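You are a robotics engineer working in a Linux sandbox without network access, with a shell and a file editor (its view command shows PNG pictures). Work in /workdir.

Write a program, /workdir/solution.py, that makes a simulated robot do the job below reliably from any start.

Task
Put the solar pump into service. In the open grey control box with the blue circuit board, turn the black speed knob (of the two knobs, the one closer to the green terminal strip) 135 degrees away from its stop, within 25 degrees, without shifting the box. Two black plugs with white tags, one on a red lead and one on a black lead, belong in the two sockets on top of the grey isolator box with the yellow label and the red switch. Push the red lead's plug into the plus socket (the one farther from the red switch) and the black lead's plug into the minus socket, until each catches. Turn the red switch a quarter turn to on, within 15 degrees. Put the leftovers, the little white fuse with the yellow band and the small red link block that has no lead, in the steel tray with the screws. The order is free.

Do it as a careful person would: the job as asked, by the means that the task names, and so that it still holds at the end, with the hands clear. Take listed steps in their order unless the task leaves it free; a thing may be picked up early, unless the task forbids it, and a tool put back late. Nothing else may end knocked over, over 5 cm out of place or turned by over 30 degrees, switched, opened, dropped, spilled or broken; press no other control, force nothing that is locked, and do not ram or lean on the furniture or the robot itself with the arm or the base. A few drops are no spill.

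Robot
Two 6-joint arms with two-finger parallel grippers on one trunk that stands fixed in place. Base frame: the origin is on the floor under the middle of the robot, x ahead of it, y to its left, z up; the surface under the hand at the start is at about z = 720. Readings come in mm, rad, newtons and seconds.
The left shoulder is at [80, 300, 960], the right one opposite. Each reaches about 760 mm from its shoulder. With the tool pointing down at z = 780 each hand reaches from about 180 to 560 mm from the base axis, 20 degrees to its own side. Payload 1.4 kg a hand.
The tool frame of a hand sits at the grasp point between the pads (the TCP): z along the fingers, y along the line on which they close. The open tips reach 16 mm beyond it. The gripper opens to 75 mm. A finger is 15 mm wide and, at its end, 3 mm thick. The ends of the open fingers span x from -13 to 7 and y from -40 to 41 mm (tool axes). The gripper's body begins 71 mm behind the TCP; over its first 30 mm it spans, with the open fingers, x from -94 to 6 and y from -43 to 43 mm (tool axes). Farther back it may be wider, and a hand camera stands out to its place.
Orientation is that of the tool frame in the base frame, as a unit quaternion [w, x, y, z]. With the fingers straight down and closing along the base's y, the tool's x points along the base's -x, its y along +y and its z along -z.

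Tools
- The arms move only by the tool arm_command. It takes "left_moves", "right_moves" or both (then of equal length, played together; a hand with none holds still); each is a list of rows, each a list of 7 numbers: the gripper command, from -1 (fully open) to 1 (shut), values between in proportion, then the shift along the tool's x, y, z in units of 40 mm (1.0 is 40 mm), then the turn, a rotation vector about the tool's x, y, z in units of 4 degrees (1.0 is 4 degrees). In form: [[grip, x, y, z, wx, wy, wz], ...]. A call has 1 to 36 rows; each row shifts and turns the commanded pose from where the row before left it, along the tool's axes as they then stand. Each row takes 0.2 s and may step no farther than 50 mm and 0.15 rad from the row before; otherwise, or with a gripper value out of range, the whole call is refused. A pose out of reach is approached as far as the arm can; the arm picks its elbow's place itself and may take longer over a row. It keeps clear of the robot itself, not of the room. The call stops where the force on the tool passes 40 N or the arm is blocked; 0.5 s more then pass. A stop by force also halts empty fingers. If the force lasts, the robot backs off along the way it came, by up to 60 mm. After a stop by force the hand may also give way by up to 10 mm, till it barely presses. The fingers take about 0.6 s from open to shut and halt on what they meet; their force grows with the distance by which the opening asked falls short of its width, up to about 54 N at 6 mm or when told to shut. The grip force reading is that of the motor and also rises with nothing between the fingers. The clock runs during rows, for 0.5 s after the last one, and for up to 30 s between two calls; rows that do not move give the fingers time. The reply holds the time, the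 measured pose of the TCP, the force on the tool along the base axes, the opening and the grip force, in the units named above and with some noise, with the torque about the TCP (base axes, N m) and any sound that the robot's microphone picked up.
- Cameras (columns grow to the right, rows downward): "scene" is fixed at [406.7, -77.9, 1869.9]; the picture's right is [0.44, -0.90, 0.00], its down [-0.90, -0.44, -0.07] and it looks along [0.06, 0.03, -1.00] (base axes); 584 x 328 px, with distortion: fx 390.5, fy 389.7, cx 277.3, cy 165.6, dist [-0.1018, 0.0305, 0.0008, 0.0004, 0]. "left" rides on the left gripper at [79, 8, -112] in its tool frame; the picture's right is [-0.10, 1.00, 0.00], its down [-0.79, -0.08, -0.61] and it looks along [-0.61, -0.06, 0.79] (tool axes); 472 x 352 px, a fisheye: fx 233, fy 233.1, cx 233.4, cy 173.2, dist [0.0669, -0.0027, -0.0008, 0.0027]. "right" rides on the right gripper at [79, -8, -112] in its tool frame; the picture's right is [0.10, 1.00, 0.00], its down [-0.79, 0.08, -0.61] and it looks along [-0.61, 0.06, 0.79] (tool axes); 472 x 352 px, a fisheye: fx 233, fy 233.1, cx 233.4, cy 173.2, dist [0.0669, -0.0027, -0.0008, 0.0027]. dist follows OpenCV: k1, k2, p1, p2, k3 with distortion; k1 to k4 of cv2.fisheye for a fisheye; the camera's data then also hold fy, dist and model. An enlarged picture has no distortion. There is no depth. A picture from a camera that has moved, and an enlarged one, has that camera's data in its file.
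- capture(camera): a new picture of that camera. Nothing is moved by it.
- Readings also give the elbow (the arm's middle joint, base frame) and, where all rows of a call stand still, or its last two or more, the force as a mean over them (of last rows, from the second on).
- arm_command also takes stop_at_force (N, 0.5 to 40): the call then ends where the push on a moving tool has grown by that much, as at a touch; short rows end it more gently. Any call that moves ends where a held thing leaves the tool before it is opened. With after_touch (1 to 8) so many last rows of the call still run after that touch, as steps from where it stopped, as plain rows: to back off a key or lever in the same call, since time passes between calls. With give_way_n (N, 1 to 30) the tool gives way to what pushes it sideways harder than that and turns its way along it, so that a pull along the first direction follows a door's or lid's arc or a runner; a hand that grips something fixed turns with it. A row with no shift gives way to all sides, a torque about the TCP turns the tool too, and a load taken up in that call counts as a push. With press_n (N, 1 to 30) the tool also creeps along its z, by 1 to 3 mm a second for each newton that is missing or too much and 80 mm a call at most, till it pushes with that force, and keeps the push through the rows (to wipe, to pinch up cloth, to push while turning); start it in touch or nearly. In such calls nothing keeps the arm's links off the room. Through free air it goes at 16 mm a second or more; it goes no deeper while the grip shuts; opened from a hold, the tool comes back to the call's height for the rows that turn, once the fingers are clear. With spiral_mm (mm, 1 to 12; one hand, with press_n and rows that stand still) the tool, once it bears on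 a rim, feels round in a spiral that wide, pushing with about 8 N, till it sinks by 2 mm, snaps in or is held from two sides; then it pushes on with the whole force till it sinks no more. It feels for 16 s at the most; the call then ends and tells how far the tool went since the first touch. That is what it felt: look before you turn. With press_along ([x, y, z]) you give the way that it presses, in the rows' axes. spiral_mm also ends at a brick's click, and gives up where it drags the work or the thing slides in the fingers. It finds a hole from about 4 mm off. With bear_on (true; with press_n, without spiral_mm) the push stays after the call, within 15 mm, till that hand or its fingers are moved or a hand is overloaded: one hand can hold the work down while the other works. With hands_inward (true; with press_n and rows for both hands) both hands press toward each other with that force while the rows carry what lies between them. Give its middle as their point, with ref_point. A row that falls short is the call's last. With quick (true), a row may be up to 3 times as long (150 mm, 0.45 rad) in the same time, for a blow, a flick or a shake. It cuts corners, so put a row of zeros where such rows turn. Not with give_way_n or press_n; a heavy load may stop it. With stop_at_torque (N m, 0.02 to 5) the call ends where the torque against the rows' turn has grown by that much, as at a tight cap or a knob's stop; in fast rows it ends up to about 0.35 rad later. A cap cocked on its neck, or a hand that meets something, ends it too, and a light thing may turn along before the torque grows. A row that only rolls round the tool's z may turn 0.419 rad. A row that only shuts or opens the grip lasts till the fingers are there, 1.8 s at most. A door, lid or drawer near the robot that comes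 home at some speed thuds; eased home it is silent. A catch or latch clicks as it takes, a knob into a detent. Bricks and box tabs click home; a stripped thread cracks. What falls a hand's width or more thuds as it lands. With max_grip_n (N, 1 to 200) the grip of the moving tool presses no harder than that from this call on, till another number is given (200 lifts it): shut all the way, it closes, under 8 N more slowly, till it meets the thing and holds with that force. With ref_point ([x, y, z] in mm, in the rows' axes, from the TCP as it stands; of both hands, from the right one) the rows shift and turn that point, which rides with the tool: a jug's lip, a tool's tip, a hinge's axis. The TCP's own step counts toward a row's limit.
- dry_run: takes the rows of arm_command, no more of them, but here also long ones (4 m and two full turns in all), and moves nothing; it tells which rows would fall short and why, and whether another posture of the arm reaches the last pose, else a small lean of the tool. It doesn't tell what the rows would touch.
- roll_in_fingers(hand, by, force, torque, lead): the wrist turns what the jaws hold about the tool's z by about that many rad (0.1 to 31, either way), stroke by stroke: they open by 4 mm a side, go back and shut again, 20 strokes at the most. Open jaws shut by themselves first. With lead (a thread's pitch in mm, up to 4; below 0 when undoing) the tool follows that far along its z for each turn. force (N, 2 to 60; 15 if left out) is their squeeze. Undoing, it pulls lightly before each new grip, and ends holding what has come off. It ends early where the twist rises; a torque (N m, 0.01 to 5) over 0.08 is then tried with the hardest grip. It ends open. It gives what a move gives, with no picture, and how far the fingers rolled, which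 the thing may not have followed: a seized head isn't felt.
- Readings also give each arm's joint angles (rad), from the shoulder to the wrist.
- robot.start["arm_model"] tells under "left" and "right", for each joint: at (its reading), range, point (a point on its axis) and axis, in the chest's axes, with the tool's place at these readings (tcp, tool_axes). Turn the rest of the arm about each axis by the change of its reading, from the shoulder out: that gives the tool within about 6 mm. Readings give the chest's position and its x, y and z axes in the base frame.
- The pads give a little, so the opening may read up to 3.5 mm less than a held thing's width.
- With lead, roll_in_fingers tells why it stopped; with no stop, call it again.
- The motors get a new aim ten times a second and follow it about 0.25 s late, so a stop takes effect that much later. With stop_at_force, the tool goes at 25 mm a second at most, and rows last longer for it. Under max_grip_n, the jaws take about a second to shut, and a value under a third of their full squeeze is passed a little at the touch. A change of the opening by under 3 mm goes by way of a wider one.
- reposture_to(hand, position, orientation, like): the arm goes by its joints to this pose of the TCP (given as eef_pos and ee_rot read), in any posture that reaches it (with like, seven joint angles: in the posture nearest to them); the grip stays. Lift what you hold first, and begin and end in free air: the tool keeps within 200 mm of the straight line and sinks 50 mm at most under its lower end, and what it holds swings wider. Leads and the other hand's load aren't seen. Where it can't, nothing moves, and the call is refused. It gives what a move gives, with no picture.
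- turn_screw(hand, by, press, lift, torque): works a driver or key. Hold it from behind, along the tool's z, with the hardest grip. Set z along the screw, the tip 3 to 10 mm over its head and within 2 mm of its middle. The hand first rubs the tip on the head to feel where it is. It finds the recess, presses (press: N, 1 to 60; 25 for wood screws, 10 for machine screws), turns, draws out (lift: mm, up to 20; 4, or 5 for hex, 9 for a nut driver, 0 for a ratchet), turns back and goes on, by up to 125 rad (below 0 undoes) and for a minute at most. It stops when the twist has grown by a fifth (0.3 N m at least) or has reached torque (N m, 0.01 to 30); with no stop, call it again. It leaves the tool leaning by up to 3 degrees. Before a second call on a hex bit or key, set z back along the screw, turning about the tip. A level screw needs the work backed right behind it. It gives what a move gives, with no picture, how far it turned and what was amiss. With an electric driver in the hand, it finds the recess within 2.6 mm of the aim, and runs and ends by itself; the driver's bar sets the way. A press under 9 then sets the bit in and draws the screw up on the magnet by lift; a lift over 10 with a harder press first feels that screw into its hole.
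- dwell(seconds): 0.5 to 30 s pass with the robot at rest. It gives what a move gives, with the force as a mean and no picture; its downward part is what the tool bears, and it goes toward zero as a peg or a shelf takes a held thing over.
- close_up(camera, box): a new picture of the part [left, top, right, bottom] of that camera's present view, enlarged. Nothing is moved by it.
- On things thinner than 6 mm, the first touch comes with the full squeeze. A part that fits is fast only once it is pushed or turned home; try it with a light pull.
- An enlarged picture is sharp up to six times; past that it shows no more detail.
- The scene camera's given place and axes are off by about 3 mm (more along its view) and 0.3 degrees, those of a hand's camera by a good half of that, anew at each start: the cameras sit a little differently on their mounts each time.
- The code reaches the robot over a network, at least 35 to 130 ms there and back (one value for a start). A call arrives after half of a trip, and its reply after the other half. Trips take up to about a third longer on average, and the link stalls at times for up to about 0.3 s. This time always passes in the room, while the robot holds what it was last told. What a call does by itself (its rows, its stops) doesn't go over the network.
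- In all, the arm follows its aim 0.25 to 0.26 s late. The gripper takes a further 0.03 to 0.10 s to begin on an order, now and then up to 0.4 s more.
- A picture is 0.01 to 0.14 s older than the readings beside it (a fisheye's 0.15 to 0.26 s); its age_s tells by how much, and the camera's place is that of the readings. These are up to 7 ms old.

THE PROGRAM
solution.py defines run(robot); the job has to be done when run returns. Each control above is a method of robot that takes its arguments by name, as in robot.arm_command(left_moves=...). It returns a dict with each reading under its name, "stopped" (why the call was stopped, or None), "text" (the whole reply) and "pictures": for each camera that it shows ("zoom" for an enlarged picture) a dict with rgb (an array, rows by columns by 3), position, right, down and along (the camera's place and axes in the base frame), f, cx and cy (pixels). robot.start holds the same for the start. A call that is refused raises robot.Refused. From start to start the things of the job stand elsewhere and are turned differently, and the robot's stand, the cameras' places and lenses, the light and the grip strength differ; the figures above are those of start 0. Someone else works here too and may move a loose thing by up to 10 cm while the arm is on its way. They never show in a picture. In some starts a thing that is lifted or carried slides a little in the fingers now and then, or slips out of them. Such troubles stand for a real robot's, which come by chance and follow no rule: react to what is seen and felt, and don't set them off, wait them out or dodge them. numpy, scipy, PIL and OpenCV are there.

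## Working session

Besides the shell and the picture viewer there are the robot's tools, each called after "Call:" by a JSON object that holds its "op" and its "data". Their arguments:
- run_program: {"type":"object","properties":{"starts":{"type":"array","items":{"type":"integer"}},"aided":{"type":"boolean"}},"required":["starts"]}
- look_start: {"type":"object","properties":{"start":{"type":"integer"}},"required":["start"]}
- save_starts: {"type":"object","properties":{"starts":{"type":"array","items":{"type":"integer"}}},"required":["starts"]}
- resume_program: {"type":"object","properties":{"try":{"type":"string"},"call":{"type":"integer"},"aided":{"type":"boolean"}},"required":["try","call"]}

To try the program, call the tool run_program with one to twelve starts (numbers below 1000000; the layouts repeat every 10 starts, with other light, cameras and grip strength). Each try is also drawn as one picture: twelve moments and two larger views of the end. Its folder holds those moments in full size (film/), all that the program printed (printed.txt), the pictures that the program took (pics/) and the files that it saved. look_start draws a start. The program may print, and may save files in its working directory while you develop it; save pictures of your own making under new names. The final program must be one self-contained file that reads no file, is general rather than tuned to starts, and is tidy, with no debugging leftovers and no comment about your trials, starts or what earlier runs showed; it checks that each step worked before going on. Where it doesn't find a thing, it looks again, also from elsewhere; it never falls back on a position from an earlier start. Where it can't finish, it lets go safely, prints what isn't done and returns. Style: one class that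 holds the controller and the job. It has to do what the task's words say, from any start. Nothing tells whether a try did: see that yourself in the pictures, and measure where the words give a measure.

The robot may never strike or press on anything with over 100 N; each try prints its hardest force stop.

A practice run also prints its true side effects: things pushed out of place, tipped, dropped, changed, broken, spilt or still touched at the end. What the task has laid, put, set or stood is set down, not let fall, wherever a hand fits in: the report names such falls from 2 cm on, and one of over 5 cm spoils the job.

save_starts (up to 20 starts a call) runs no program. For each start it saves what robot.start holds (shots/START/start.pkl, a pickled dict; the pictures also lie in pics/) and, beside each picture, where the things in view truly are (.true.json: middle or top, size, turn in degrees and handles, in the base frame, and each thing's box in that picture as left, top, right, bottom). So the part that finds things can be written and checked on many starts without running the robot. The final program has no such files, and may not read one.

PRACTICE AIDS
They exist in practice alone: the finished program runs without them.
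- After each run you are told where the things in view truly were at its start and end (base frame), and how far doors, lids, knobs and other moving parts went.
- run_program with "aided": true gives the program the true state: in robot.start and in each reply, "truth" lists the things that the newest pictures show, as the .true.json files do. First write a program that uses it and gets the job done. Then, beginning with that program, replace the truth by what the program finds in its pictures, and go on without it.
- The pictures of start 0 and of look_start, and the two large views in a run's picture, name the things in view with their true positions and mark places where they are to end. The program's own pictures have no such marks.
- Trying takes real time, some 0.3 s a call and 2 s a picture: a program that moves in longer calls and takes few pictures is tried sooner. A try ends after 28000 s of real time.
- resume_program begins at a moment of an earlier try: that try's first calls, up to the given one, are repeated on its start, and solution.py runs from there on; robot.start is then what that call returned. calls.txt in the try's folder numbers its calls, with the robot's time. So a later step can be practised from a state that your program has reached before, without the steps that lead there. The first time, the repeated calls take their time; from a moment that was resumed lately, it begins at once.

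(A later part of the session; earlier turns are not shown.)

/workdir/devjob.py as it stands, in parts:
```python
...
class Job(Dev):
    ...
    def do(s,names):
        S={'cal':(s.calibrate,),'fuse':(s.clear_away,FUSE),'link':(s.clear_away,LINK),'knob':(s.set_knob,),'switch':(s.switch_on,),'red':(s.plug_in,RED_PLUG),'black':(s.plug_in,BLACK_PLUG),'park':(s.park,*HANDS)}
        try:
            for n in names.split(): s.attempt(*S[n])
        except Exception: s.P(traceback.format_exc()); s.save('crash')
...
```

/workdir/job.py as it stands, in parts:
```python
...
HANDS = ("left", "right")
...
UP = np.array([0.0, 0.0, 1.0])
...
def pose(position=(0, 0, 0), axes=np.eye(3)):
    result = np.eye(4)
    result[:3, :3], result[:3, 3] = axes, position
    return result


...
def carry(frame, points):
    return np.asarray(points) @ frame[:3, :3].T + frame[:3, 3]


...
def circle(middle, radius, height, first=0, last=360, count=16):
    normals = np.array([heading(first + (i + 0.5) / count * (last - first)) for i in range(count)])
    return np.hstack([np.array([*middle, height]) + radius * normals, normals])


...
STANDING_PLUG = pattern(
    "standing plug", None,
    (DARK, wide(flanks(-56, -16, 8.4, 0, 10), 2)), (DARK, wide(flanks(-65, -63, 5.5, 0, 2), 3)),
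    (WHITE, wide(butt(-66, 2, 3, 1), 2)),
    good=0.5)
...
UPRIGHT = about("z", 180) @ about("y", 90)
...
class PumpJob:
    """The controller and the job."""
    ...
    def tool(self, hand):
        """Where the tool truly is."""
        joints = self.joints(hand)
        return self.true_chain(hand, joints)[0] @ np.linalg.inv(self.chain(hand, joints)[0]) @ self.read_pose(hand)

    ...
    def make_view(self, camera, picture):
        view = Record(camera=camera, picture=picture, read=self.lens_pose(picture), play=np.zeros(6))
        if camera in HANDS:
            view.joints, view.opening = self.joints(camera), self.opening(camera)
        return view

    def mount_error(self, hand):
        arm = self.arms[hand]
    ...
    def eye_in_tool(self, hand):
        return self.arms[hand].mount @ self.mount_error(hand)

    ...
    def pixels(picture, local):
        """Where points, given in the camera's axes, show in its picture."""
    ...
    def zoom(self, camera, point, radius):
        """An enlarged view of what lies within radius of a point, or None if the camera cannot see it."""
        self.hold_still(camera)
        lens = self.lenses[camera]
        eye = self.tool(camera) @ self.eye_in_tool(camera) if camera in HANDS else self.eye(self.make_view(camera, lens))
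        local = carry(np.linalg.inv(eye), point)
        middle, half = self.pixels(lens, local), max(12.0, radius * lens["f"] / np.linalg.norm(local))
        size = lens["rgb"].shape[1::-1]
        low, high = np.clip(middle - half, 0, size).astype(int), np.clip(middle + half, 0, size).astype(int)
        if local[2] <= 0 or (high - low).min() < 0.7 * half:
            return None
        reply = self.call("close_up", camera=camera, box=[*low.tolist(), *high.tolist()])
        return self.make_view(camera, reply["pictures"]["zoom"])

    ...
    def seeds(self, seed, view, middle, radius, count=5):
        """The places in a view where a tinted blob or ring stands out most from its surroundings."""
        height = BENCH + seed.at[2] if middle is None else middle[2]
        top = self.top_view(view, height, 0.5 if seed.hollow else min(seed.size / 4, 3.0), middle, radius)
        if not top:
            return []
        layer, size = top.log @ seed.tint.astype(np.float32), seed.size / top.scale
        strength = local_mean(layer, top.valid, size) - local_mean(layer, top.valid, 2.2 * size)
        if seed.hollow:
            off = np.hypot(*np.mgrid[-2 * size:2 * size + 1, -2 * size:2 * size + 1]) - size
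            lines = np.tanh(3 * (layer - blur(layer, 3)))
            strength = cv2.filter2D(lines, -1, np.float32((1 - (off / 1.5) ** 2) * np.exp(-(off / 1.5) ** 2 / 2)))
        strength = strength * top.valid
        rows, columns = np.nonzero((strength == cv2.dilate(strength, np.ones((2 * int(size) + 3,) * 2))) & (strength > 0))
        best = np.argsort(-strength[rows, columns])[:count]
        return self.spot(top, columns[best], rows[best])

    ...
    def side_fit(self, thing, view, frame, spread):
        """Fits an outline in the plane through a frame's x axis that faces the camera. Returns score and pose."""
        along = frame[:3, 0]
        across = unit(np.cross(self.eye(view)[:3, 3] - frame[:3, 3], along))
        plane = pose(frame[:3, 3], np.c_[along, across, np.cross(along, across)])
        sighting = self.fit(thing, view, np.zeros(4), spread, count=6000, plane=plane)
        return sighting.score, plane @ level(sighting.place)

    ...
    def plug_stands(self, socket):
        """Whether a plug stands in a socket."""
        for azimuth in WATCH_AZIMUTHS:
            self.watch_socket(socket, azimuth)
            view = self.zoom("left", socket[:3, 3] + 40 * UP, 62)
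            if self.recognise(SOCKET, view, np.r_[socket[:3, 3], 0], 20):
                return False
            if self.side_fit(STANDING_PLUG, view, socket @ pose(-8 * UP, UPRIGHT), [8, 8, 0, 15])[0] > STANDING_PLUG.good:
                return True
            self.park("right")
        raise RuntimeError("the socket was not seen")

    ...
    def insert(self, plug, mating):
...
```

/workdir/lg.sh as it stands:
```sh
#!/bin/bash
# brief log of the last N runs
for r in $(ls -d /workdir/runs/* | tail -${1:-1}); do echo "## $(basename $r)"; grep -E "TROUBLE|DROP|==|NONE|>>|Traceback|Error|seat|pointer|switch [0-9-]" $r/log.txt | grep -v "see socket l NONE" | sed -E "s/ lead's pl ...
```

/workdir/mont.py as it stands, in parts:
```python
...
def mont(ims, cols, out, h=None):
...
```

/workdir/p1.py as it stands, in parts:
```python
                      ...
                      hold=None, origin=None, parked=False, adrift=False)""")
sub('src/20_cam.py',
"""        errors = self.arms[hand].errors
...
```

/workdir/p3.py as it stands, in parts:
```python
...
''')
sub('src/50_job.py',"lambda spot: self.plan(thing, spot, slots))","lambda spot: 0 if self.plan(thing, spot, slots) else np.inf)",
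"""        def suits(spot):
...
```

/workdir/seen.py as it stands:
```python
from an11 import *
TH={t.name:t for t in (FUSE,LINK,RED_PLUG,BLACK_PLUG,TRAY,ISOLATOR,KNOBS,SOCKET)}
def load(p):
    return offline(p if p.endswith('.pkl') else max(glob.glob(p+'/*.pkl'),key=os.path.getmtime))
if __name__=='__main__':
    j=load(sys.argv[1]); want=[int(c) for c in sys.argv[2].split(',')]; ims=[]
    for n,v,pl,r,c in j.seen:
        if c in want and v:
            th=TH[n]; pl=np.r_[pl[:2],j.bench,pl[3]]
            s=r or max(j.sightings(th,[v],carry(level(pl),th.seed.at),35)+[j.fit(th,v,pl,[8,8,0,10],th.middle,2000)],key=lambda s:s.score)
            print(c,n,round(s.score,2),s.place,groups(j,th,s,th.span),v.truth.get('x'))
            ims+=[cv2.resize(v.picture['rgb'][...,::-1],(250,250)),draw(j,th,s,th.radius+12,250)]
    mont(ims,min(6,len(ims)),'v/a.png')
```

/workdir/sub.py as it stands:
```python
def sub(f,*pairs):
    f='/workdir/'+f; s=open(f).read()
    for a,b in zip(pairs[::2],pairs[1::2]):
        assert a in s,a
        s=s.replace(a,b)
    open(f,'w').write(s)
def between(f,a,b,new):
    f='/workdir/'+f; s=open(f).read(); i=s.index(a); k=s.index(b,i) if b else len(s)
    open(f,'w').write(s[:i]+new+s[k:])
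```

```bash
cd /workdir; cat runs/039_start49/log.txt | sed -n '/== set_knob/,$p' | cut -c1-150 | sed 's/| None//' | head -120
```

```text
179 == set_knob  ok 417s t=340
179 saved c179
184 see tray r 0.92 [ 269.6 -158.7  -70.1] z0.0 
190 see fuse l 0.92 [252.1  68.2 160.8] z0.0 
190 pick fuse right [0.17, -0.0, -0.98] 0
196 see fuse r 0.92 [252.8  69.3 161. ] z0.0 
200 lowered 3 err [-0.9  0.2 -0.9] 0.2
201 closed 9.2 [-0.   1.1 -0.3]
202 picked w 9.2
205 see tray r 0.77 [ 272.1 -158.1  -71.8] z0.0 
205 put right [ 306.5 -172.4  744.2]
210 lowered 4 err [-0.5  0.5  0.8] 0.3
217 see tray r 0.91 [ 270.7 -158.7  -70.4] z0.0 
221 see fuse r 0.93 [ 305.1 -172.2  -71.6] z0.0 
221 == clear_away fuse ok 248s t=471
221 saved c221
225 see tray r 0.91 [ 269.5 -158.3  -70.2] z0.0 
229 see link block r 0.87 [206.8  21.4  -0.5] z0.0 
229 pick link block right [-0.5, 0.0, -0.87] 0
234 see link block r 0.87 [207.5  22.5   0.2] z0.0 
239 lowered 4 err [-0.3  0.1  0.8] 0.3
240 closed 15.1 [-1.1  2.2  0.4]
241 picked w 15.1
244 see tray r 0.72 [ 272.6 -159.1  -70.3] z0.0 
244 put right [ 284.5 -119.9  745.1]
248 lowered 3 err [-0.   2.1  0.5] 0.7
255 see tray r 0.89 [ 272.3 -159.1  -70.6] z0.0 
259 see link block r 0.91 [ 286.5 -125.2  109.1] z0.0 
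259 == clear_away link block ok 134s t=543
259 saved c259
263 see isolator r 0.77 [ 661.7 -228.5    0.2] z3.0 
266 see socket r 0.84 [636.9 -97.9   4.8] z0.0 
269 see socket r 0.83 [ 638.2 -146.4    4.2] z0.0 
272 see red lead's plug r 0.84 [408.7  79.1  89.5] z0.0 
272 pick red lead's plug right [0.37, -0.0, -0.93] 12
276 see red lead's plug r 0.85 [408.7  77.   90. ] z0.0 
281 lowered 4 err [-0.8  0.  -0.3] 0.1
282 closed 15.8 [ 0.2  0.2 -0. ]
283 picked w 15.8
289 see socket l 0.88 [ 635.1 -101.6 -109.5] z0.0 
289 side held plug l 0.9
291 see socket r 0.82 [ 639.4 -100.4 -122.9] z0.0 
291 side held plug r 0.94
291 sight mouth [ 635.3 -101.6  791.8] tip [633.6 -98.6 838.1] d [-0.3  1.8 -0.3] ax [-2.9 -1.2]
300 wiggle (-6, -6, -3) [] [ 0.5  0.5 -2.6] w 15.8
301 wiggle (-4, -16, -3) [[-0.06, 0.0, 1.0]] [-0.1  0.5 -3.8] w 15.8
302 wiggle (-4, -20, -3) [[-0.21, -0.0, 1.0]] [-1.1  0.3 -4.9] w 15.8
303   >> arm_command heard: snap
303 wiggle (-4, -23, -3) [[-0.33, -0.01, 1.0]] [-1.3  0.9 -7. ] w 15.8
303 seat True [-1.3  0.9 -7. ]
308 see socket l NONE near [ 635.3 -101.6] 
308 side standing plug l 0.92
308 stands True []
308 == plug_in red lead's plug ok 363s t=708
308 saved c308
313 see black lead's plug l 0.75 [442.6 230.  -98.2] z0.0 
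314 pick black lead's plug left [0.0, 0.0, -1.0] 0
318 see black lead's plug l 0.80 [441.7 228.4 -98.1] z0.0 
324 lowered 5 err [-0.8 -0.2  0.3] 0.2
325 closed 15.3 [-0.1  0.2 -0.1]
326 picked w 15.3
326 put left [349.2   0.6 736. ]
332 lowered 5 err [-0.2 -0.6  1.3] 0.1
340 see black lead's plug r 0.81 [371.9 -30.7 -53.5] z0.0 
340 pick black lead's plug right [0.37, -0.0, -0.93] 0
344 see black lead's plug r 0.81 [371.6 -32.8 -53.3] z0.0 
351 lowered 6 err [-1.6 -1.   0.5] 0.3
352 closed 15.8 [-0.6 -0.3  0. ]
353 picked w 15.8
360 see socket l 0.89 [ 636.2 -147.8  -10.9] z0.0 
360 side held plug l 0.91
362 see socket r 0.80 [ 640.  -147.3   95.6] z0.0 
362 side held plug r 0.95
362 sight mouth [ 636.5 -148.   791.6] tip [ 635.3 -147.1  836.7] d [ 1.3  1.  -0.2] ax [-3.5 -0.9]
371 wiggle (-6, -6, -3) [] [-0.   0.6 -2.9] w 15.8
372 wiggle (-4, -16, -3) [[-0.06, 0.0, 1.0]] [-0.9  1.1 -3.9] w 15.8
373 wiggle (-4, -20, -3) [[-0.22, 0.02, 1.0]] [-1.6  1.4 -4.5] w 15.8
374   >> arm_command heard: snap
374 wiggle (-4, -23, -3) [[-0.33, 0.03, 1.0]] [-2.5  2.3 -6.7] w 15.8
374 seat True [-2.5  2.3 -6.7]
379 see socket l NONE near [ 636.5 -148. ] 
379 side standing plug l 0.91
379 stands True []
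379 == plug_in black lead's plug ok 404s t=913
379 saved c379
385 see isolator r 0.66 [ 660.1 -227.9   -0.6] z1.5 
385 switch 1
391 lowered 4 err [-0.5 -1.3  1.1] 0.2
392 closed 9.9 [-0.8  0.   0.3]
401   >> arm_command heard: click
407 see isolator r 0.64 [ 659.9 -225.4    0.2] z1.2 
407 switch 90
407 == switch_on  ok 67s t=968
407 saved c407
410 see socket l NONE near [ 635.3 -101.6] 
410 side standing plug l 0.67
410 stands True []
410 == plug_in red lead's plug ok 9s t=975
410 saved c410
413 see socket l NONE near [ 636.5 -148. ] 
413 side standing plug l 0.88
413 stands True []
413 == plug_in black lead's plug ok 4s t=978
413 saved c413
415 == park  ok 11s t=990
```

```bash
cd /workdir; for r in 032_start15 035_start40 035_start47 037_start48; do echo "## $r"; grep -B3 -A2 "left the tool" runs/$r/log.txt | cut -c1-110 | sed 's/| None//' | head -14; done
```

```text
## 032_start15
94 closed 16.6
98 closed 17.7
102 closed 17.6
103   >> arm_command stopped in row 7 (left hand): the held thing left the tool; the commanded pose is now the
112 see knobs l 0.83 [634.1 239.8 -12. ] | c=[640, 238, 773] n=26
112 pointer 133 None
## 035_start40
94 closed 15.1
98 closed 15.4
102 closed 15.4
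103   >> arm_command stopped in row 7 (left hand): the held thing left the tool; the commanded pose is now the
111 see knobs l 0.87 [591.8 238.  -12. ] 
111 pointer 77 None
## 035_start47
91 lowered 6 err [-1.   0.8 -0. ] 0.2
92 closed 15.5
96 closed 17.3
97   >> arm_command stopped in row 5 (left hand): the held thing left the tool; the commanded pose is now the 
101 closed 17.3
102   >> arm_command stopped in row 6 (left hand): the held thing left the tool; the commanded pose is now the
106 closed 15.8
107   >> arm_command stopped in row 7 (left hand): the held thing left the tool; the commanded pose is now the
115 see knobs l 0.91 [596.7 288.8 -11.5] 
115 pointer 157 None
## 037_start48
351 see isolator r 0.56 [ 716. -232.   -1.] 
351 switch 1
359 lowered 6 err [-3.1 -0.  -2.8] 0.9
360   >> arm_command stopped in row 3 (right hand): the held thing left the tool; the commanded pose is now th
361 closed 9.9
371   >> arm_command heard: click
```

```bash
cd /workdir; python3 - <<'EOF'
from sub import *
sub('src/20_cam.py',"""        eye = self.tool(camera) @ self.eye_in_tool(camera) if camera in HANDS else self.eye(self.make_view(camera, lens))
""","""        if camera in HANDS:
            eye = self.tool(camera) @ self.eye_in_tool(camera)
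        else:
            eye = self.eye(self.make_view(camera, lens))
""")
sub('src/30_see.py',"""        rows, columns = np.nonzero((strength == cv2.dilate(strength, np.ones((2 * int(size) + 3,) * 2))) & (strength > 0))
""","""        peaks = strength == cv2.dilate(strength, np.ones((2 * int(size) + 3,) * 2))
        rows, columns = np.nonzero(peaks & (strength > 0))
""")
sub('src/50_job.py',"""            if self.side_fit(STANDING_PLUG, view, socket @ pose(-8 * UP, UPRIGHT), [8, 8, 0, 15])[0] > STANDING_PLUG.good:
""","""            score, _ = self.side_fit(STANDING_PLUG, view, socket @ pose(-8 * UP, UPRIGHT), [8, 8, 0, 15])
            if score > STANDING_PLUG.good:
""")
EOF
./build.sh; awk 'length>120' job.py
cat > solution.py <<'EOF'
import sys; sys.path.insert(0,'/workdir')
from devjob import *
def run(robot):
    j=Job(robot)
    if robot.start['left_eef_pos'][0]*10%2<1 or True:
        import os
        k=int(''.join(c for c in os.getcwd()[-2:] if c.isdigit()) or 0) if 0 else int(abs(robot.start['pictures']['scene']['f'])*1000)%2
    print('variant',k)
    if k: j.drops={'fuse':[{'n':2,'at':0.5}],'link block':[{'n':1,'at':0.95}],"red lead's plug":[{'n':3,'at':0.6}],"black lead's plug":[{'n':2,'at':0.5}]}
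    else: j.drops={'fuse':[{'n':1,'at':0.95}],'link block':[{'n':2,'at':0.5}],"red lead's plug":[{'n':2,'at':0.9}],"black lead's plug":[{'n':8,'at':0.8}]}
    j.do('cal knob fuse link red black switch red black park')
EOF
```

```text
(no output)
```

Call:
{"op": "run_program", "data": {"starts": [50,52]}}

```text
start 50: the program ran to its end; ended at 1171 s after 516 calls; force stops 0; side effects: none; picture: runs/040_start50/film.png
truly, at the start (base frame, mm): plus array plug middle [419.0, -21.0, 729.0], turned 0.0 degrees; array isolator box middle [680.0, -230.0, 780.0], turned -90.0 degrees; minus array plug middle [451.0, 220.0, 729.0], turned 171.0 degrees; isolator switch middle [665.0, -278.0, 794.0], turned to 0.0 degrees (shut 0.0, open 90.0); yellow-banded suspect fuse middle [216.0, 2.0, 725.0], turned -177.0 degrees; screw tray middle [274.0, -308.0, 728.0], turned 163.0 degrees; tank sensor link middle [214.0, -30.0, 727.0], turned -90.0 degrees; knurled cover screw middle [281.0, -273.0, 728.0], turned -148.0 degrees; knurled cover screw middle [274.0, -295.0, 728.0], turned -148.0 degrees; battery gland nut middle [509.0, 366.0, 767.0], turned to 0.0 degrees (shut 0.0, open 180.0); solar gland nut middle [502.0, 342.0, 767.0], turned to 0.0 degrees (shut 0.0, open 180.0); pump gland nut middle [492.0, 307.0, 767.0], turned to 0.0 degrees (shut 0.0, open 180.0); black array lead middle [417.0, 582.0, 723.0]; knurled cover screw middle [268.0, -317.0, 728.0], turned -148.0 degrees; sensor gland nut middle [489.0, 276.0, 767.0], turned to 0.0 degrees (shut 0.0, open 180.0); knurled cover screw middle [261.0, -339.0, 728.0], turned -148.0 degrees
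truly, at the end (base frame, mm): speed knob middle [589.0, 239.0, 773.0], turned to 127.5 degrees (shut 0.0, open 270.0); plus array plug middle [648.0, -149.0, 833.0], turned 105.0 degrees; array isolator box middle [680.0, -230.0, 780.0], turned -90.0 degrees; minus array plug middle [643.0, -193.0, 830.0], turned 105.0 degrees; isolator switch middle [666.0, -279.0, 794.0], turned to 89.2 degrees (shut 0.0, open 90.0); yellow-banded suspect fuse middle [292.0, -341.0, 729.0], turned 74.0 degrees; screw tray middle [277.0, -309.0, 728.0], turned 163.0 degrees; tank sensor link middle [305.0, -301.0, 731.0], turned 164.0 degrees; knurled cover screw middle [264.0, -340.0, 728.0], turned -148.0 degrees; knurled cover screw middle [270.0, -318.0, 728.0], turned -148.0 degrees; knurled cover screw middle [262.0, -292.0, 729.0], turned -111.0 degrees; knurled cover screw middle [283.0, -274.0, 728.0], turned -148.0 degrees; mode switch middle [504.0, 387.0, 778.0], turned to 0.0 degrees (shut -25.0, open 25.0); battery gland nut middle [508.0, 368.0, 767.0], turned to 0.0 degrees (shut 0.0, open 180.0); solar gland nut middle [500.0, 344.0, 767.0], turned to 0.0 degrees (shut 0.0, open 180.0); pump gland nut middle [490.0, 310.0, 767.0], turned to 0.0 degrees (shut 0.0, open 180.0)
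truly, parts that move: isolator switch turns from 0 (shut) to 90 (open) degrees: 0 at the start, 0 to 89.2 on the way, 89.2 at the end; battery gland nut turns from 0 (shut) to 180 (open) degrees: 0 at the start, 0 to 0 on the way, 0 at the end; solar gland nut turns from 0 (shut) to 180 (open) degrees: 0 at the start, 0 to 0 on the way, 0 at the end; pump gland nut turns from 0 (shut) to 180 (open) degrees: 0 at the start, 0 to 0 on the way, 0 at the end; sensor gland nut turns from 0 (shut) to 180 (open) degrees: 0 at the start, 0 to 0 on the way, 0 at the end; speed knob turns from 0 (shut) to 270 (open) degrees: 0 at the start, 0 to 144.9 on the way, 127.5 at the end; mode switch turns from -25 (shut) to 25 (open) degrees: 0 at the start, 0 to 0 on the way, 0 at the end; WELL terminal screw turns from 0 (shut) to 360 (open) degrees: 0 at the start, 0 to 0 on the way, 0 at the end
variant 0

start 52: the program ran to its end; ended at 1192 s after 527 calls; force stops 0; side effects: none; picture: runs/040_start52/film.png
truly, at the start (base frame, mm): speed knob middle [592.0, 289.0, 773.0], turned to 0.0 degrees (shut 0.0, open 270.0); plus array plug middle [419.0, 29.0, 729.0], turned 0.0 degrees; array isolator box middle [680.0, -180.0, 780.0], turned -90.0 degrees; minus array plug middle [451.0, 270.0, 729.0], turned 171.0 degrees; isolator switch middle [665.0, -228.0, 794.0], turned to 0.0 degrees (shut 0.0, open 90.0); yellow-banded suspect fuse middle [259.0, 70.0, 725.0], turned -1.0 degrees; screw tray middle [287.0, -137.0, 728.0], turned 147.0 degrees; tank sensor link middle [214.0, 20.0, 727.0], turned -90.0 degrees; red array lead middle [440.0, -243.0, 723.0]; terminal screwdriver middle [547.0, -137.0, 732.0], turned 2.0 degrees; knurled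 cover screw middle [266.0, -163.0, 728.0], turned -165.0 degrees; knurled cover screw middle [278.0, -144.0, 728.0], turned -165.0 degrees; knurled cover screw middle [291.0, -124.0, 728.0], turned -165.0 degrees; P+ fork lug middle [475.0, -105.0, 724.0], turned 114.0 degrees; knurled cover screw middle [304.0, -105.0, 728.0], turned -165.0 degrees; black test probe middle [642.0, -399.0, 726.0], turned -90.0 degrees
truly, at the end (base frame, mm): plus array plug middle [638.0, -99.0, 830.0], turned 97.0 degrees; array isolator box middle [680.0, -180.0, 780.0], turned -90.0 degrees; minus array plug middle [633.0, -145.0, 830.0], turned 111.0 degrees; isolator switch middle [666.0, -229.0, 794.0], turned to 90.0 degrees (shut 0.0, open 90.0); yellow-banded suspect fuse middle [323.0, -137.0, 729.0], turned 56.0 degrees; screw tray middle [289.0, -146.0, 728.0], turned 146.0 degrees; tank sensor link middle [276.0, -109.0, 732.0], turned -113.0 degrees; mode switch middle [504.0, 437.0, 778.0], turned to 0.0 degrees (shut -25.0, open 25.0); sealed battery No. 1 middle [480.0, -650.0, 770.0], turned -86.0 degrees; solar gland nut middle [501.0, 393.0, 767.0], turned to 0.0 degrees (shut 0.0, open 180.0); battery gland nut middle [508.0, 417.0, 767.0], turned to 0.0 degrees (shut 0.0, open 180.0); pump gland nut middle [491.0, 359.0, 767.0], turned to 0.0 degrees (shut 0.0, open 180.0); sensor gland nut middle [488.0, 328.0, 767.0], turned to 0.0 degrees (shut 0.0, open 180.0); knurled cover screw middle [268.0, -170.0, 728.0], turned -142.0 degrees; knurled cover screw middle [279.0, -154.0, 728.0], turned 76.0 degrees
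truly, parts that move: speed knob turns from 0 (shut) to 270 (open) degrees: 0 at the start, 0 to 144.9 on the way, 144.3 at the end; isolator switch turns from 0 (shut) to 90 (open) degrees: 0 at the start, 0 to 90 on the way, 90 at the end; solar gland nut turns from 0 (shut) to 180 (open) degrees: 0 at the start, 0 to 0 on the way, 0 at the end; battery gland nut turns from 0 (shut) to 180 (open) degrees: 0 at the start, 0 to 0 on the way, 0 at the end; pump gland nut turns from 0 (shut) to 180 (open) degrees: 0 at the start, 0 to 0 on the way, 0 at the end; sensor gland nut turns from 0 (shut) to 180 (open) degrees: 0 at the start, 0 to 0 on the way, 0 at the end; mode switch turns from -25 (shut) to 25 (open) degrees: 0 at the start, 0 to 0 on the way, 0 at the end; TANK terminal screw turns from 0 (shut) to 360 (open) degrees: 0 at the start, 0 to 0 on the way, 0 at the end
variant 0
```

```bash
cd /workdir; ./lg.sh 2 110; echo; sed -n '/== set_knob/,/== plug_in red/p' runs/040_start50/log.txt | cut -c1-130 | sed 's/| None//; s/ z0.0//' | grep -v -E "saved|closed|picked"
```

```text
## 040_start50
78 == calibrate  ok 186s t=108;81 pointer 160 None;137 pointer 11 None;159 pointer 32 None;159 == set_knob  ok 299s t=299;180 DROP fuse [216.9  -0.2 776.2];182 TROUBLE clear_away ('the fuse slipped from the fingers');230 == clear_away fuse ok 287s t=473;250 DROP link block [ 249.  -151.5  786.7];252 TROUBLE clear_away ('the link block slipped from the fingers');264 see link block r NONE near [ 295.7 -299.8] | None;269 see link block r NONE near [ 295.7 -299.8] | None;274 see link block r NONE near [ 295.7 -299.8] | None;316 == clear_away link block ok 239s t=626;343 DROP red [410.1 -10.7 811.4];344   heard: thud;345 TROUBLE plug_in ("the red slipped from the fingers");399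   stops so far: 1 | stopped in row 25 (right hand): the arm was blocked; the commanded pose is now the mea;402 seat True [11.1  1.3 -3.7];407 == plug_in red ok 557s t=888;471   heard: snap;471 seat True [ 2.2  0.4 -6.8];476 == plug_in black ok 426s t=1087;482 switch 2;499   heard: click;505 switch 94;505 == switch_on  ok 101s t=1145;512 == plug_in red ok 19s t=1161;515 == plug_in black ok 6s t=1164;516 == park  ok 8s t=1171;
## 040_start52
79 == calibrate  ok 191s t=106;82 pointer 157 None;138 pointer 22 None;138 == set_knob  ok 228s t=249;162 DROP fuse [253.8  76.  776.9];164 TROUBLE clear_away ('the fuse slipped from the fingers');211 == clear_away fuse ok 312s t=444;234 DROP link block [246.  -50.5 787.6];236 TROUBLE clear_away ('the link block slipped from the fingers');247 see link block r NONE near [ 294.2 -155. ] | None;252 see link block r NONE near [ 294.2 -155. ] | None;257 see link block r NONE near [ 294.2 -155. ] | None;286 TROUBLE clear_away ('the fingers missed the link block');335 == clear_away link block ok 353s t=681;363 DROP red [404.2  41.4 810.2];364   heard: thud;365 TROUBLE plug_in ("the red slipped from the fingers");419   heard: snap;419 seat True [-2.1  0.1 -6.5];424 == plug_in red ok 490s t=922;484   heard: snap;484 seat True [-4.3 -0.6 -6.9];489 == plug_in black ok 450s t=1113;495 switch 5;513   heard: click;519 switch 91;519 == switch_on  ok 78s t=1170;522 == plug_in red ok 10s t=1178;525 == plug_in black ok 6s t=1181;527 == park  ok 13s t=1192;

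159 == set_knob  ok 299s t=299
164 see tray r 0.90 [ 271.9 -305.9 -106.1] 
168 see fuse r 0.93 [209.9   5.1 183.6] 
168 pick fuse right [0.5, -0.0, -0.87] -12
173 see fuse r 0.93 [212.9   4.  180.1] 
178 lowered 4 err [0.4 0.9 1.2] 0.2
180 DROP fuse [216.9  -0.2 776.2]
182 TROUBLE clear_away RuntimeError('the fuse slipped from the fingers')
191 see tray r 0.88 [ 271.8 -305.8 -106.2] 
195 see fuse r 0.92 [ 205.1    3.  -192. ] 
195 pick fuse right [0.5, -0.0, -0.87] 0
200 see fuse r 0.93 [207.2   2.4 -10.4] 
205 lowered 4 err [-0.4  2.6  5.8] 0.8
209 lowered 3 err [-2.1  0.   1.4] 0.2
214 see tray r 0.72 [ 275.1 -307.3 -106.2] 
214 put right [ 293.  -344.2  745.1]
219 lowered 4 err [-0.4 -0.3 -0.1] 0.3
226 see tray r 0.89 [ 271.8 -306.1 -105.9] 
230 see fuse r 0.92 [ 291.6 -337.    73.7] 
230 == clear_away fuse ok 287s t=473
234 see tray r 0.89 [ 271.5 -305.7   74. ] 
238 see link block r 0.90 [210.4 -28.1  -4.2] 
238 pick link block right [-0.5, 0.0, -0.87] 0
243 see link block r 0.91 [211.2 -27.3  -4.1] 
247 lowered 3 err [-0.5  0.7  1.5] 0.2
250 DROP link block [ 249.  -151.5  786.7]
252 TROUBLE clear_away RuntimeError('the link block slipped from the fingers')
260 see tray r 0.88 [ 272.1 -305.6   74. ] 
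264 see link block r NONE near [ 295.7 -299.8] 
269 see link block r NONE near [ 295.7 -299.8] 
274 see link block r NONE near [ 295.7 -299.8] 
282 see link block r 0.90 [ 242.5 -146.7  -49.1] 
282 pick link block right [-0.17, 0.0, -0.98] 0
287 see link block r 0.93 [ 243.9 -145.7  -48.7] 
293 lowered 5 err [0.7 0.9 0.1] 0.3
300 see tray r 0.71 [ 276.  -306.3 -105.7] 
300 put right [ 303.9 -297.6  744.2]
305 lowered 4 err [-0.4 -0.9 -0.9] 0.3
312 see tray r 0.87 [ 274.9 -306.5   73.8] 
316 see link block r 0.87 [ 304.1 -298.4 -104.4] 
316 == clear_away link block ok 239s t=626
320 see isolator r 0.76 [ 665.6 -271.     0.5] z1.9 
323 see socket r 0.94 [ 639.  -145.4    3. ] 
326 see socket r 0.91 [ 641.6 -194.2   77.3] 
329 see red lead's plug r 0.84 [413.2  31.4  90.2] 
329 pick red lead's plug right [0.37, -0.0, -0.93] 12
333 see red lead's plug r 0.83 [412.7  27.4  90.3] 
340 lowered 6 err [-1.2  0.2  0.2] 0.3
343 DROP red lead's plug [410.1 -10.7 811.4]
344   >> arm_command heard: thud
345 TROUBLE plug_in RuntimeError("the red lead's plug slipped from the fingers")
353 see isolator r 0.75 [ 665.4 -270.9    0.4] z1.1 
357 see socket r 0.95 [ 638.6 -145.2 -124.9] 
360 see socket r 0.88 [ 641.4 -194.3  164.7] 
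363 see socket l 0.72 [ 639.  -148.1  -11.7] 
363 stands False []
367 see red lead's plug r 0.82 [406.8  42.3  95.8] 
367 pick red lead's plug right [0.37, -0.0, -0.93] 12
371 see red lead's plug r 0.83 [406.4  38.7  95.8] 
376 lowered 4 err [-1.4 -0.5  0.5] 0.5
384 see socket l 0.90 [ 638.9 -148.2  -33.5] 
384 side held plug l 0.68
386 see socket r 0.89 [ 639.3 -147.5  119.2] 
386 side held plug r 0.96
386 sight mouth [ 638.5 -147.7  791.3] tip [ 633.2 -146.5  837. ] d [-2.4  0.3 -0.5] ax [5.1 1.6]
393 wiggle (-6, -6, -3) [] [ 0.5 -0.  -3.3] w 15.6
394 wiggle (-4, -16, -3) [[-0.06, 0.0, 1.0]] [ 1.8  0.3 -4.7] w 15.6
395 wiggle (-4, -20, -3) [[-0.13, 0.01, 1.0]] [ 3.3  0.3 -5.7] w 15.6
396 wiggle (-4, -23, -3) [[-0.16, 0.01, 1.0]] [ 4.7  0.2 -6.6] w 15.6
397 wiggle (-4, -26, -3) [[-0.19, 0.01, 1.0]] [ 6.5  0.8 -7.3] w 15.6
398 wiggle (-4, -28, -3) [[-0.18, 0.03, 1.0]] [ 7.4  0.4 -7.1] w 15.6
399   >> arm_command stops so far: 1 | stopped in row 25 (right hand): the arm was blocked; the commanded pose is now the measured
400 wiggle (-4, -30, -3) [[-0.2, 0.02, 1.0]] [ 8.9  0.7 -7.1] w 15.6
402 seat True [11.1  1.3 -3.7]
407 see socket l NONE near [ 638.5 -147.7] 
407 side standing plug l 0.89
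407 stands True []
407 == plug_in red lead's plug ok 557s t=888
```

View /workdir/runs/040_start50/film.png

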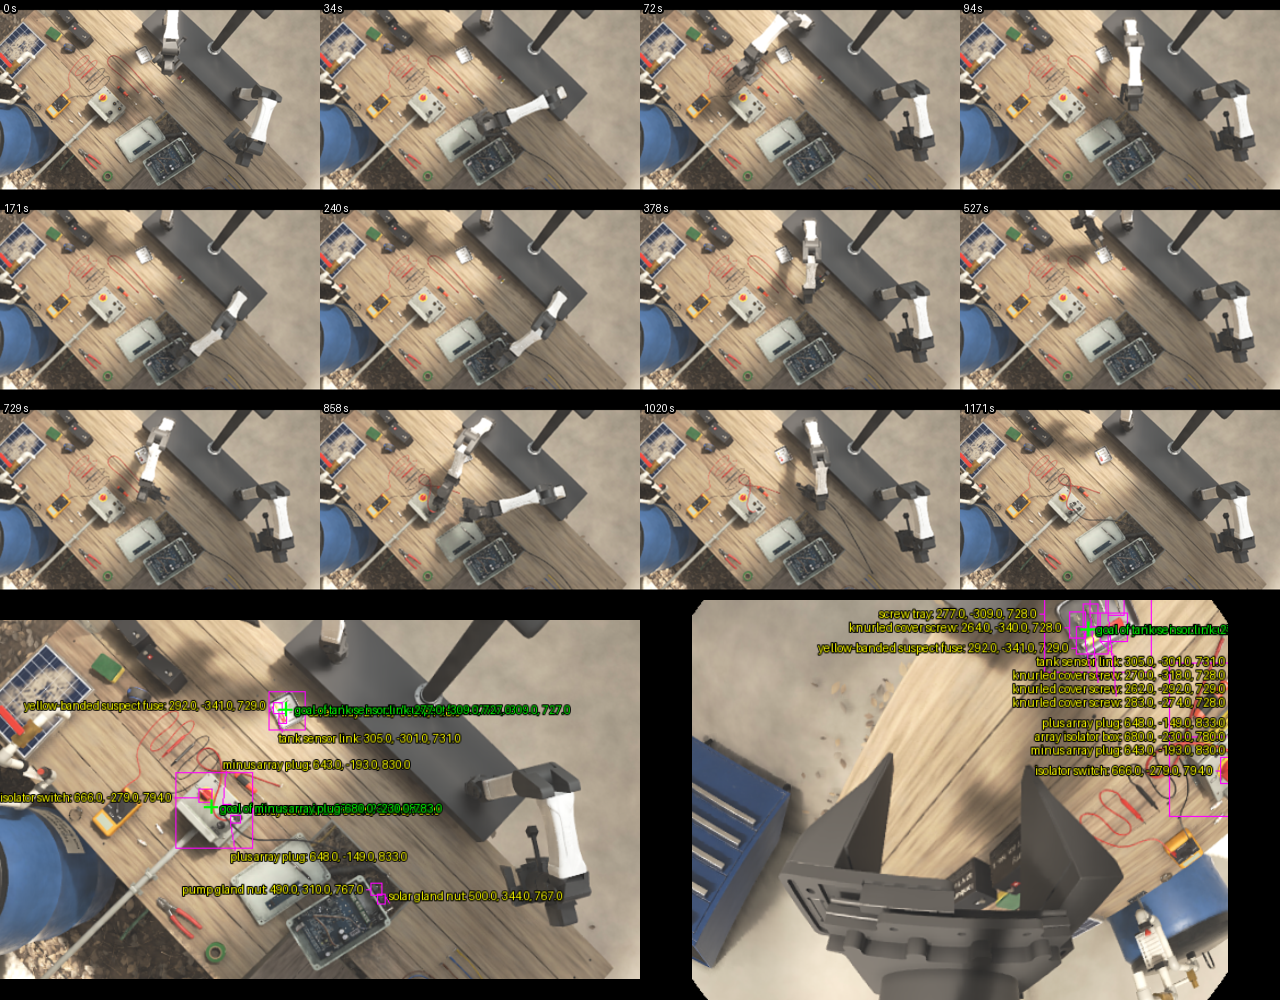

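```bash
cd /workdir; for r in runs/03[1-9]_* runs/04*; do awk -v r=${r:5} '/sight mouth/{ax=$0; sub(/.* ax /,"",ax); n=0; sn=0} /side held plug l/{sl=$NF} /wiggle \(-4/{n++; w=$0; sub(/.*\]\] /,"",w); sub(/ w .*/,"",w)} /snap/{sn=1} / seat /{print r, "L"sl, "ax"ax, "n="n, "snap="sn, $3, w}' $r/log.txt; done | tr -s ' ' | paste - - | column -t -s$'\t' | cut -c1-190
```

```text
bash: column: command not found
```

```bash
cd /workdir; cat > t13.py <<'EOF'
from seen import *
j=load(sys.argv[1]); want=[int(c) for c in sys.argv[2].split(',')]; ims=[]
for n,v,fr,(sc,P),c in j.sides:
    if c in want:
        th={'held plug':HELD_PLUG,'standing plug':STANDING_PLUG}[n]
        im=v.picture['rgb'][...,::-1].copy(); k=450/max(im.shape[:2]); im=cv2.resize(im,None,fx=k,fy=k,interpolation=cv2.INTER_CUBIC); raw=im.copy()
        for p in PumpJob.pixels(v.picture,carry(np.linalg.inv(j.eye(v))@P,th.edges[:,:3])): cv2.circle(im,(int((p[0]+.5)*k),int((p[1]+.5)*k)),2,(0,255,0),-1)
        cv2.putText(im,f'{c} {sc:.2f}',(5,15),0,.5,(0,255,255)); out=np.zeros((450,450,3),np.uint8); out[:im.shape[0],:im.shape[1]]=im; ims.append(out)
        print(c,n,round(sc,2),P[:3,3],57.3*P[:2,0])
mont(ims,3,'v/a.png')
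EOF
python3 t13.py runs/040_start50 384,386,407,512,515,476
```

```text
384 held plug 0.68 [ 634.2 -147.8  836.1] [4.  3.3]
386 held plug 0.96 [ 635.3 -145.9  837.1] [-1.  -0.4]
407 standing plug 0.89 [ 640.4 -146.3  789. ] [-8.6 -6.4]
476 standing plug 0.92 [ 641.1 -193.4  783.9] [-1.8 -1.3]
512 standing plug 0.51 [ 636.8 -149.7  793. ] [-6.6 -7.5]
515 standing plug 0.92 [ 644.  -191.2  782.8] [-2.1 -1.6]
```

View /workdir/v/a.png

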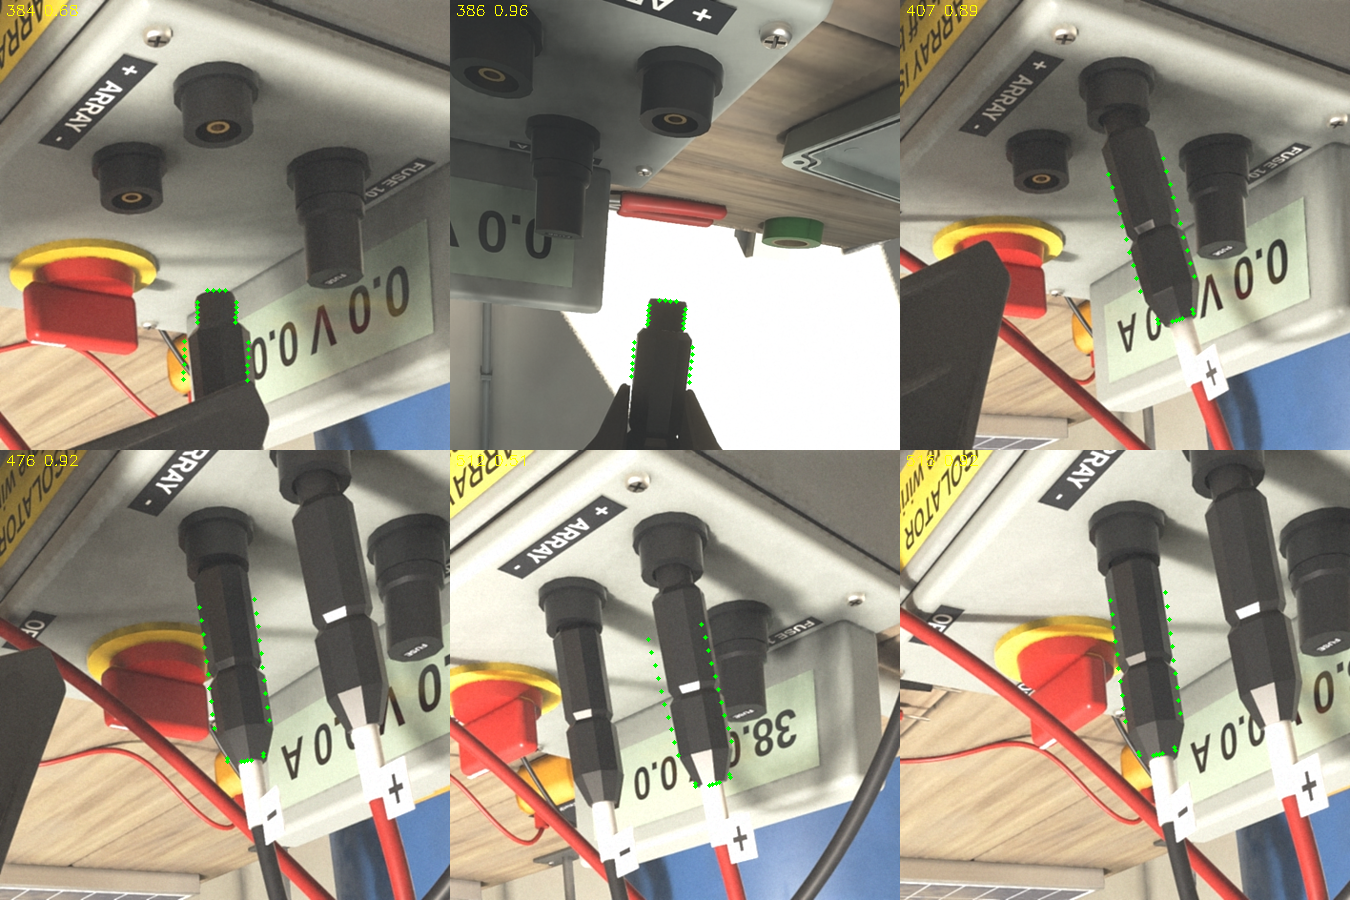

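```bash
cd /workdir; for r in runs/03[2-9]_* runs/04*; do awk -v r=${r:6} '/sight mouth/{ax=$0; sub(/.* ax /,"",ax); n=0; sn=0} /side held plug l/{sl=$NF} /wiggle \(-4/{n++; w=$0; sub(/.*\]\] /,"",w); sub(/ w .*/,"",w)} /snap/{sn=1} / seat /{print r, sl, ax, "n"n, "s"sn, substr($3,1,1), w}' $r/log.txt; done | tr -s ' ' | sed 's/_start/_/' | paste - - - | cut -c1-190
```

```text
32_13 0.92 [-3.3 -1.3] n2 s1 T 246 wiggle (-4, -22, -3) [-1.6 -2.9 -9. ]	32_13 0.91 [-1.1 -0.5] n2 s1 T 320 wiggle (-4, -22, -3) [-0. -2. -8.8]	32_15 0.9 [-4.9 -1.6] n2 s1 T 329 wiggle (-4, 
32_15 0.82 [-5.7 -1.7] n2 s1 T 399 wiggle (-4, -22, -3) [-3.3 -1.2 -7.6]	32_17 0.93 [-3.1 -1.1] n3 s1 T 252 wiggle (-4, -26, -3) [-9.2 3.2 -8.2]	32_17 0.94 [-0.7 -0.2] n3 s1 T 334 wiggle (-4
32_18 0.92 [-4.6 -1.6] n2 s1 T 270 wiggle (-4, -22, -3) [-0.9 1. -9.4]	32_18 0.87 [-0.5 0.5] n2 s1 T 346 wiggle (-4, -22, -3) [-1.4 0.3 -9.5]	32_19 0.8 [4.8 1.7] n3 s1 T 264 wiggle (-4, -26,
32_19 0.9 [-4.4 -1.3] n3 s1 T 338 wiggle (-4, -26, -3) [-7.9 3.1 -7.8]	32_32 0.85 [-4.5 -1.4] n4 s0 F 259 wiggle (-4, -30, -3) [-20.4 5.7 -3.6]	32_32 0.73 [2.4 1.3] n3 s1 T 285 wiggle (-4, -
32_32 0.77 [-2.4 -0.9] n4 s0 F 360 wiggle (-4, -30, -3) [-23.1 5.4 -4.6]	32_32 0.89 [0.6 0.3] n3 s1 T 384 wiggle (-4, -26, -3) [-0.5 -1.3 -7.7]	33_32 n3 s1 T [-6.6 0.5 -6.9]
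34_32 n3 s1 T [-3.9 0.8 -6.6]	35_40 0.93 [-0.9 -0.3] n2 s1 T [ 2.2 0.1 -7.2]	35_40 0.81 [-1.6 -0.2] n3 s1 T [-3.4 1.9 -7.3]
35_41 0.93 [-4.6 -1.6] n3 s1 T [ 0.4 1.7 -8.6]	35_41 0.89 [-5. -0.9] n2 s1 T [ 0.6 -1.3 -8.8]	35_42 0.88 [-2.9 -0.9] n3 s1 T [-2.8 0.8 -6.9]
35_42 0.88 [1.8 0.8] n3 s1 T [ 1.1 0.4 -6.1]	35_43 0.86 [-6.5 -2.5] n2 s1 T [-0.2 0.2 -8.4]	35_44 0.87 [-5.5 -1.7] n3 s1 T [-2. -1.6 -7.2]
35_44 0.93 [-2.8 -0.5] n2 s1 T [-0.3 -1.9 -6.2]	35_45 0.94 [-3.1 -0.8] n3 s1 T [ 2.1 -2.8 -8.7]	35_45 0.86 [ 0.2 -0.4] n3 s1 T [-1.7 1.1 -7.5]
35_47 0.93 [-4.4 -1.4] n3 s1 T [-1.8 0.4 -8.8]	35_47 0.94 [-1.7 -0.7] n2 s1 T [ 1.9 -1.9 -7.5]	37_41 0.86 [0.8 0.2] n2 s1 T [ 0.9 0.4 -6.7]
37_41 0.87 [-0.9 -0.1] n2 s1 T [ 0.4 1.4 -6.3]	37_43 0.9 [-0.6 0. ] n2 s1 T [-0.3 1.6 -8.6]	37_46 0.93 [-4.6 -1.4] n4 s1 T [-6.7 -3. -7.1]
37_46 0.92 [-0.6 0.2] n3 s1 T [-1.8 -0.4 -6.9]	37_48 0.9 [-3.2 -1.1] n2 s1 T [ 2.6 -1.9 -8.8]	37_48 0.93 [-4.2 -1. ] n2 s1 T [ 0.6 -0.7 -8.3]
39_41 0.76 [-2.6 -0.8] n2 s1 T [-0.9 -2.2 -6.2]	39_41 0.92 [1.9 0.3] n3 s1 T [-0.6 0.3 -7.8]	39_43 0.91 [-3.4 -1.2] n2 s1 T [-1.2 -1.9 -8.4]
39_43 0.85 [-1.7 -0.9] n2 s1 T [-0.2 -0.4 -8.5]	39_45 0.95 [-4.7 -1.4] n3 s1 T [-1.4 -2. -7.7]	39_45 0.93 [ 0.2 -0. ] n4 s1 T [-0.3 -1.1 -7. ]
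39_49 0.9 [-2.9 -1.2] n3 s1 T [-1.3 0.9 -7. ]	39_49 0.91 [-3.5 -0.9] n3 s1 T [-2.5 2.3 -6.7]	40_50 0.68 [5.1 1.6] n6 s0 T [ 8.9 0.7 -7.1]
40_50 0.91 [-1.1 -0.1] n2 s1 T [ 2.2 0.4 -6.8]	40_52 0.67 [-4.5 -1.8] n3 s1 T [-2.1 0.1 -6.5]	40_52 0.81 [-4.9 -1.6] n3 s1 T [-4.3 -0.6 -6.9]
```

```bash
cd /workdir; sed -n '/== clear_away fuse/,/== clear_away link/p' runs/040_start52/log.txt | cut -c1-130 | sed 's/| None//; s/ z0.0//' | grep -v -E "saved"; python3 - <<'EOF'
from seen import *
j=load('runs/040_start52'); print([(n,c) for n,v,pl,r,c in j.seen if n=='link block' and 255<c<336])
EOF
```

```text
211 == clear_away fuse ok 312s t=444
215 see tray r 0.89 [ 278.9 -131.4   56.6] 
219 see link block r 0.85 [204.8  24.5  -0.4] 
219 pick link block left [-0.5, 0.0, -0.87] 0
226 see link block l 0.87 [206.4  25.1   0.4] 
231 lowered 4 err [ 0.4 -1.4  3.2] 0.2
232 closed 15.1 [-0.1 -1.1  0.1]
233 picked w 15.1
234 DROP link block [246.  -50.5 787.6]
236 TROUBLE clear_away RuntimeError('the link block slipped from the fingers')
243 see tray r 0.89 [ 277.9 -132.8   56.6] 
247 see link block r NONE near [ 294.2 -155. ] 
252 see link block r NONE near [ 294.2 -155. ] 
257 see link block r NONE near [ 294.2 -155. ] 
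265 see link block r 0.90 [251.1 -55.6  10. ] 
265 pick link block left [-0.34, 0.0, -0.94] 0
272 see link block l 0.91 [252.4 -54.8  10.4] 
278 lowered 5 err [-1.5 -0.4 12.3] 0.5
283 lowered 4 err [-0.1 -0.5 11.5] 0.5
284 closed 0.0 [-1.1 -2.1  3. ]
286 TROUBLE clear_away RuntimeError('the fingers missed the link block')
293 see tray r 0.87 [ 280.4 -139.5   55.9] 
297 see link block r 0.91 [250.5 -55.8   9.3] 
297 pick link block left [-0.34, 0.0, -0.94] 0
304 see link block l 0.91 [251.7 -54.5  10.3] 
308 lowered 3 err [-0.7 -0.7  8.8] 0.2
313 lowered 4 err [-0.1 -0.7  3.2] 0.1
314 closed 15.1 [-0.1 -2.1  0. ]
315 picked w 15.1
318 see tray l 0.70 [ 283.3 -142.4   56.1] 
318 put left [ 280.  -103.6  744.9]
323 lowered 4 err [-1.3 -3.8 10. ] 1.2
330 see tray r 0.85 [ 279.8 -139.4   56.2] 
335 see link block r 0.58 [ 268.9 -103.8   45. ] 
335 == clear_away link block ok 353s t=681
[('link block', 257), ('link block', 265), ('link block', 272), ('link block', 297), ('link block', 304), ('link block', 335)]
```

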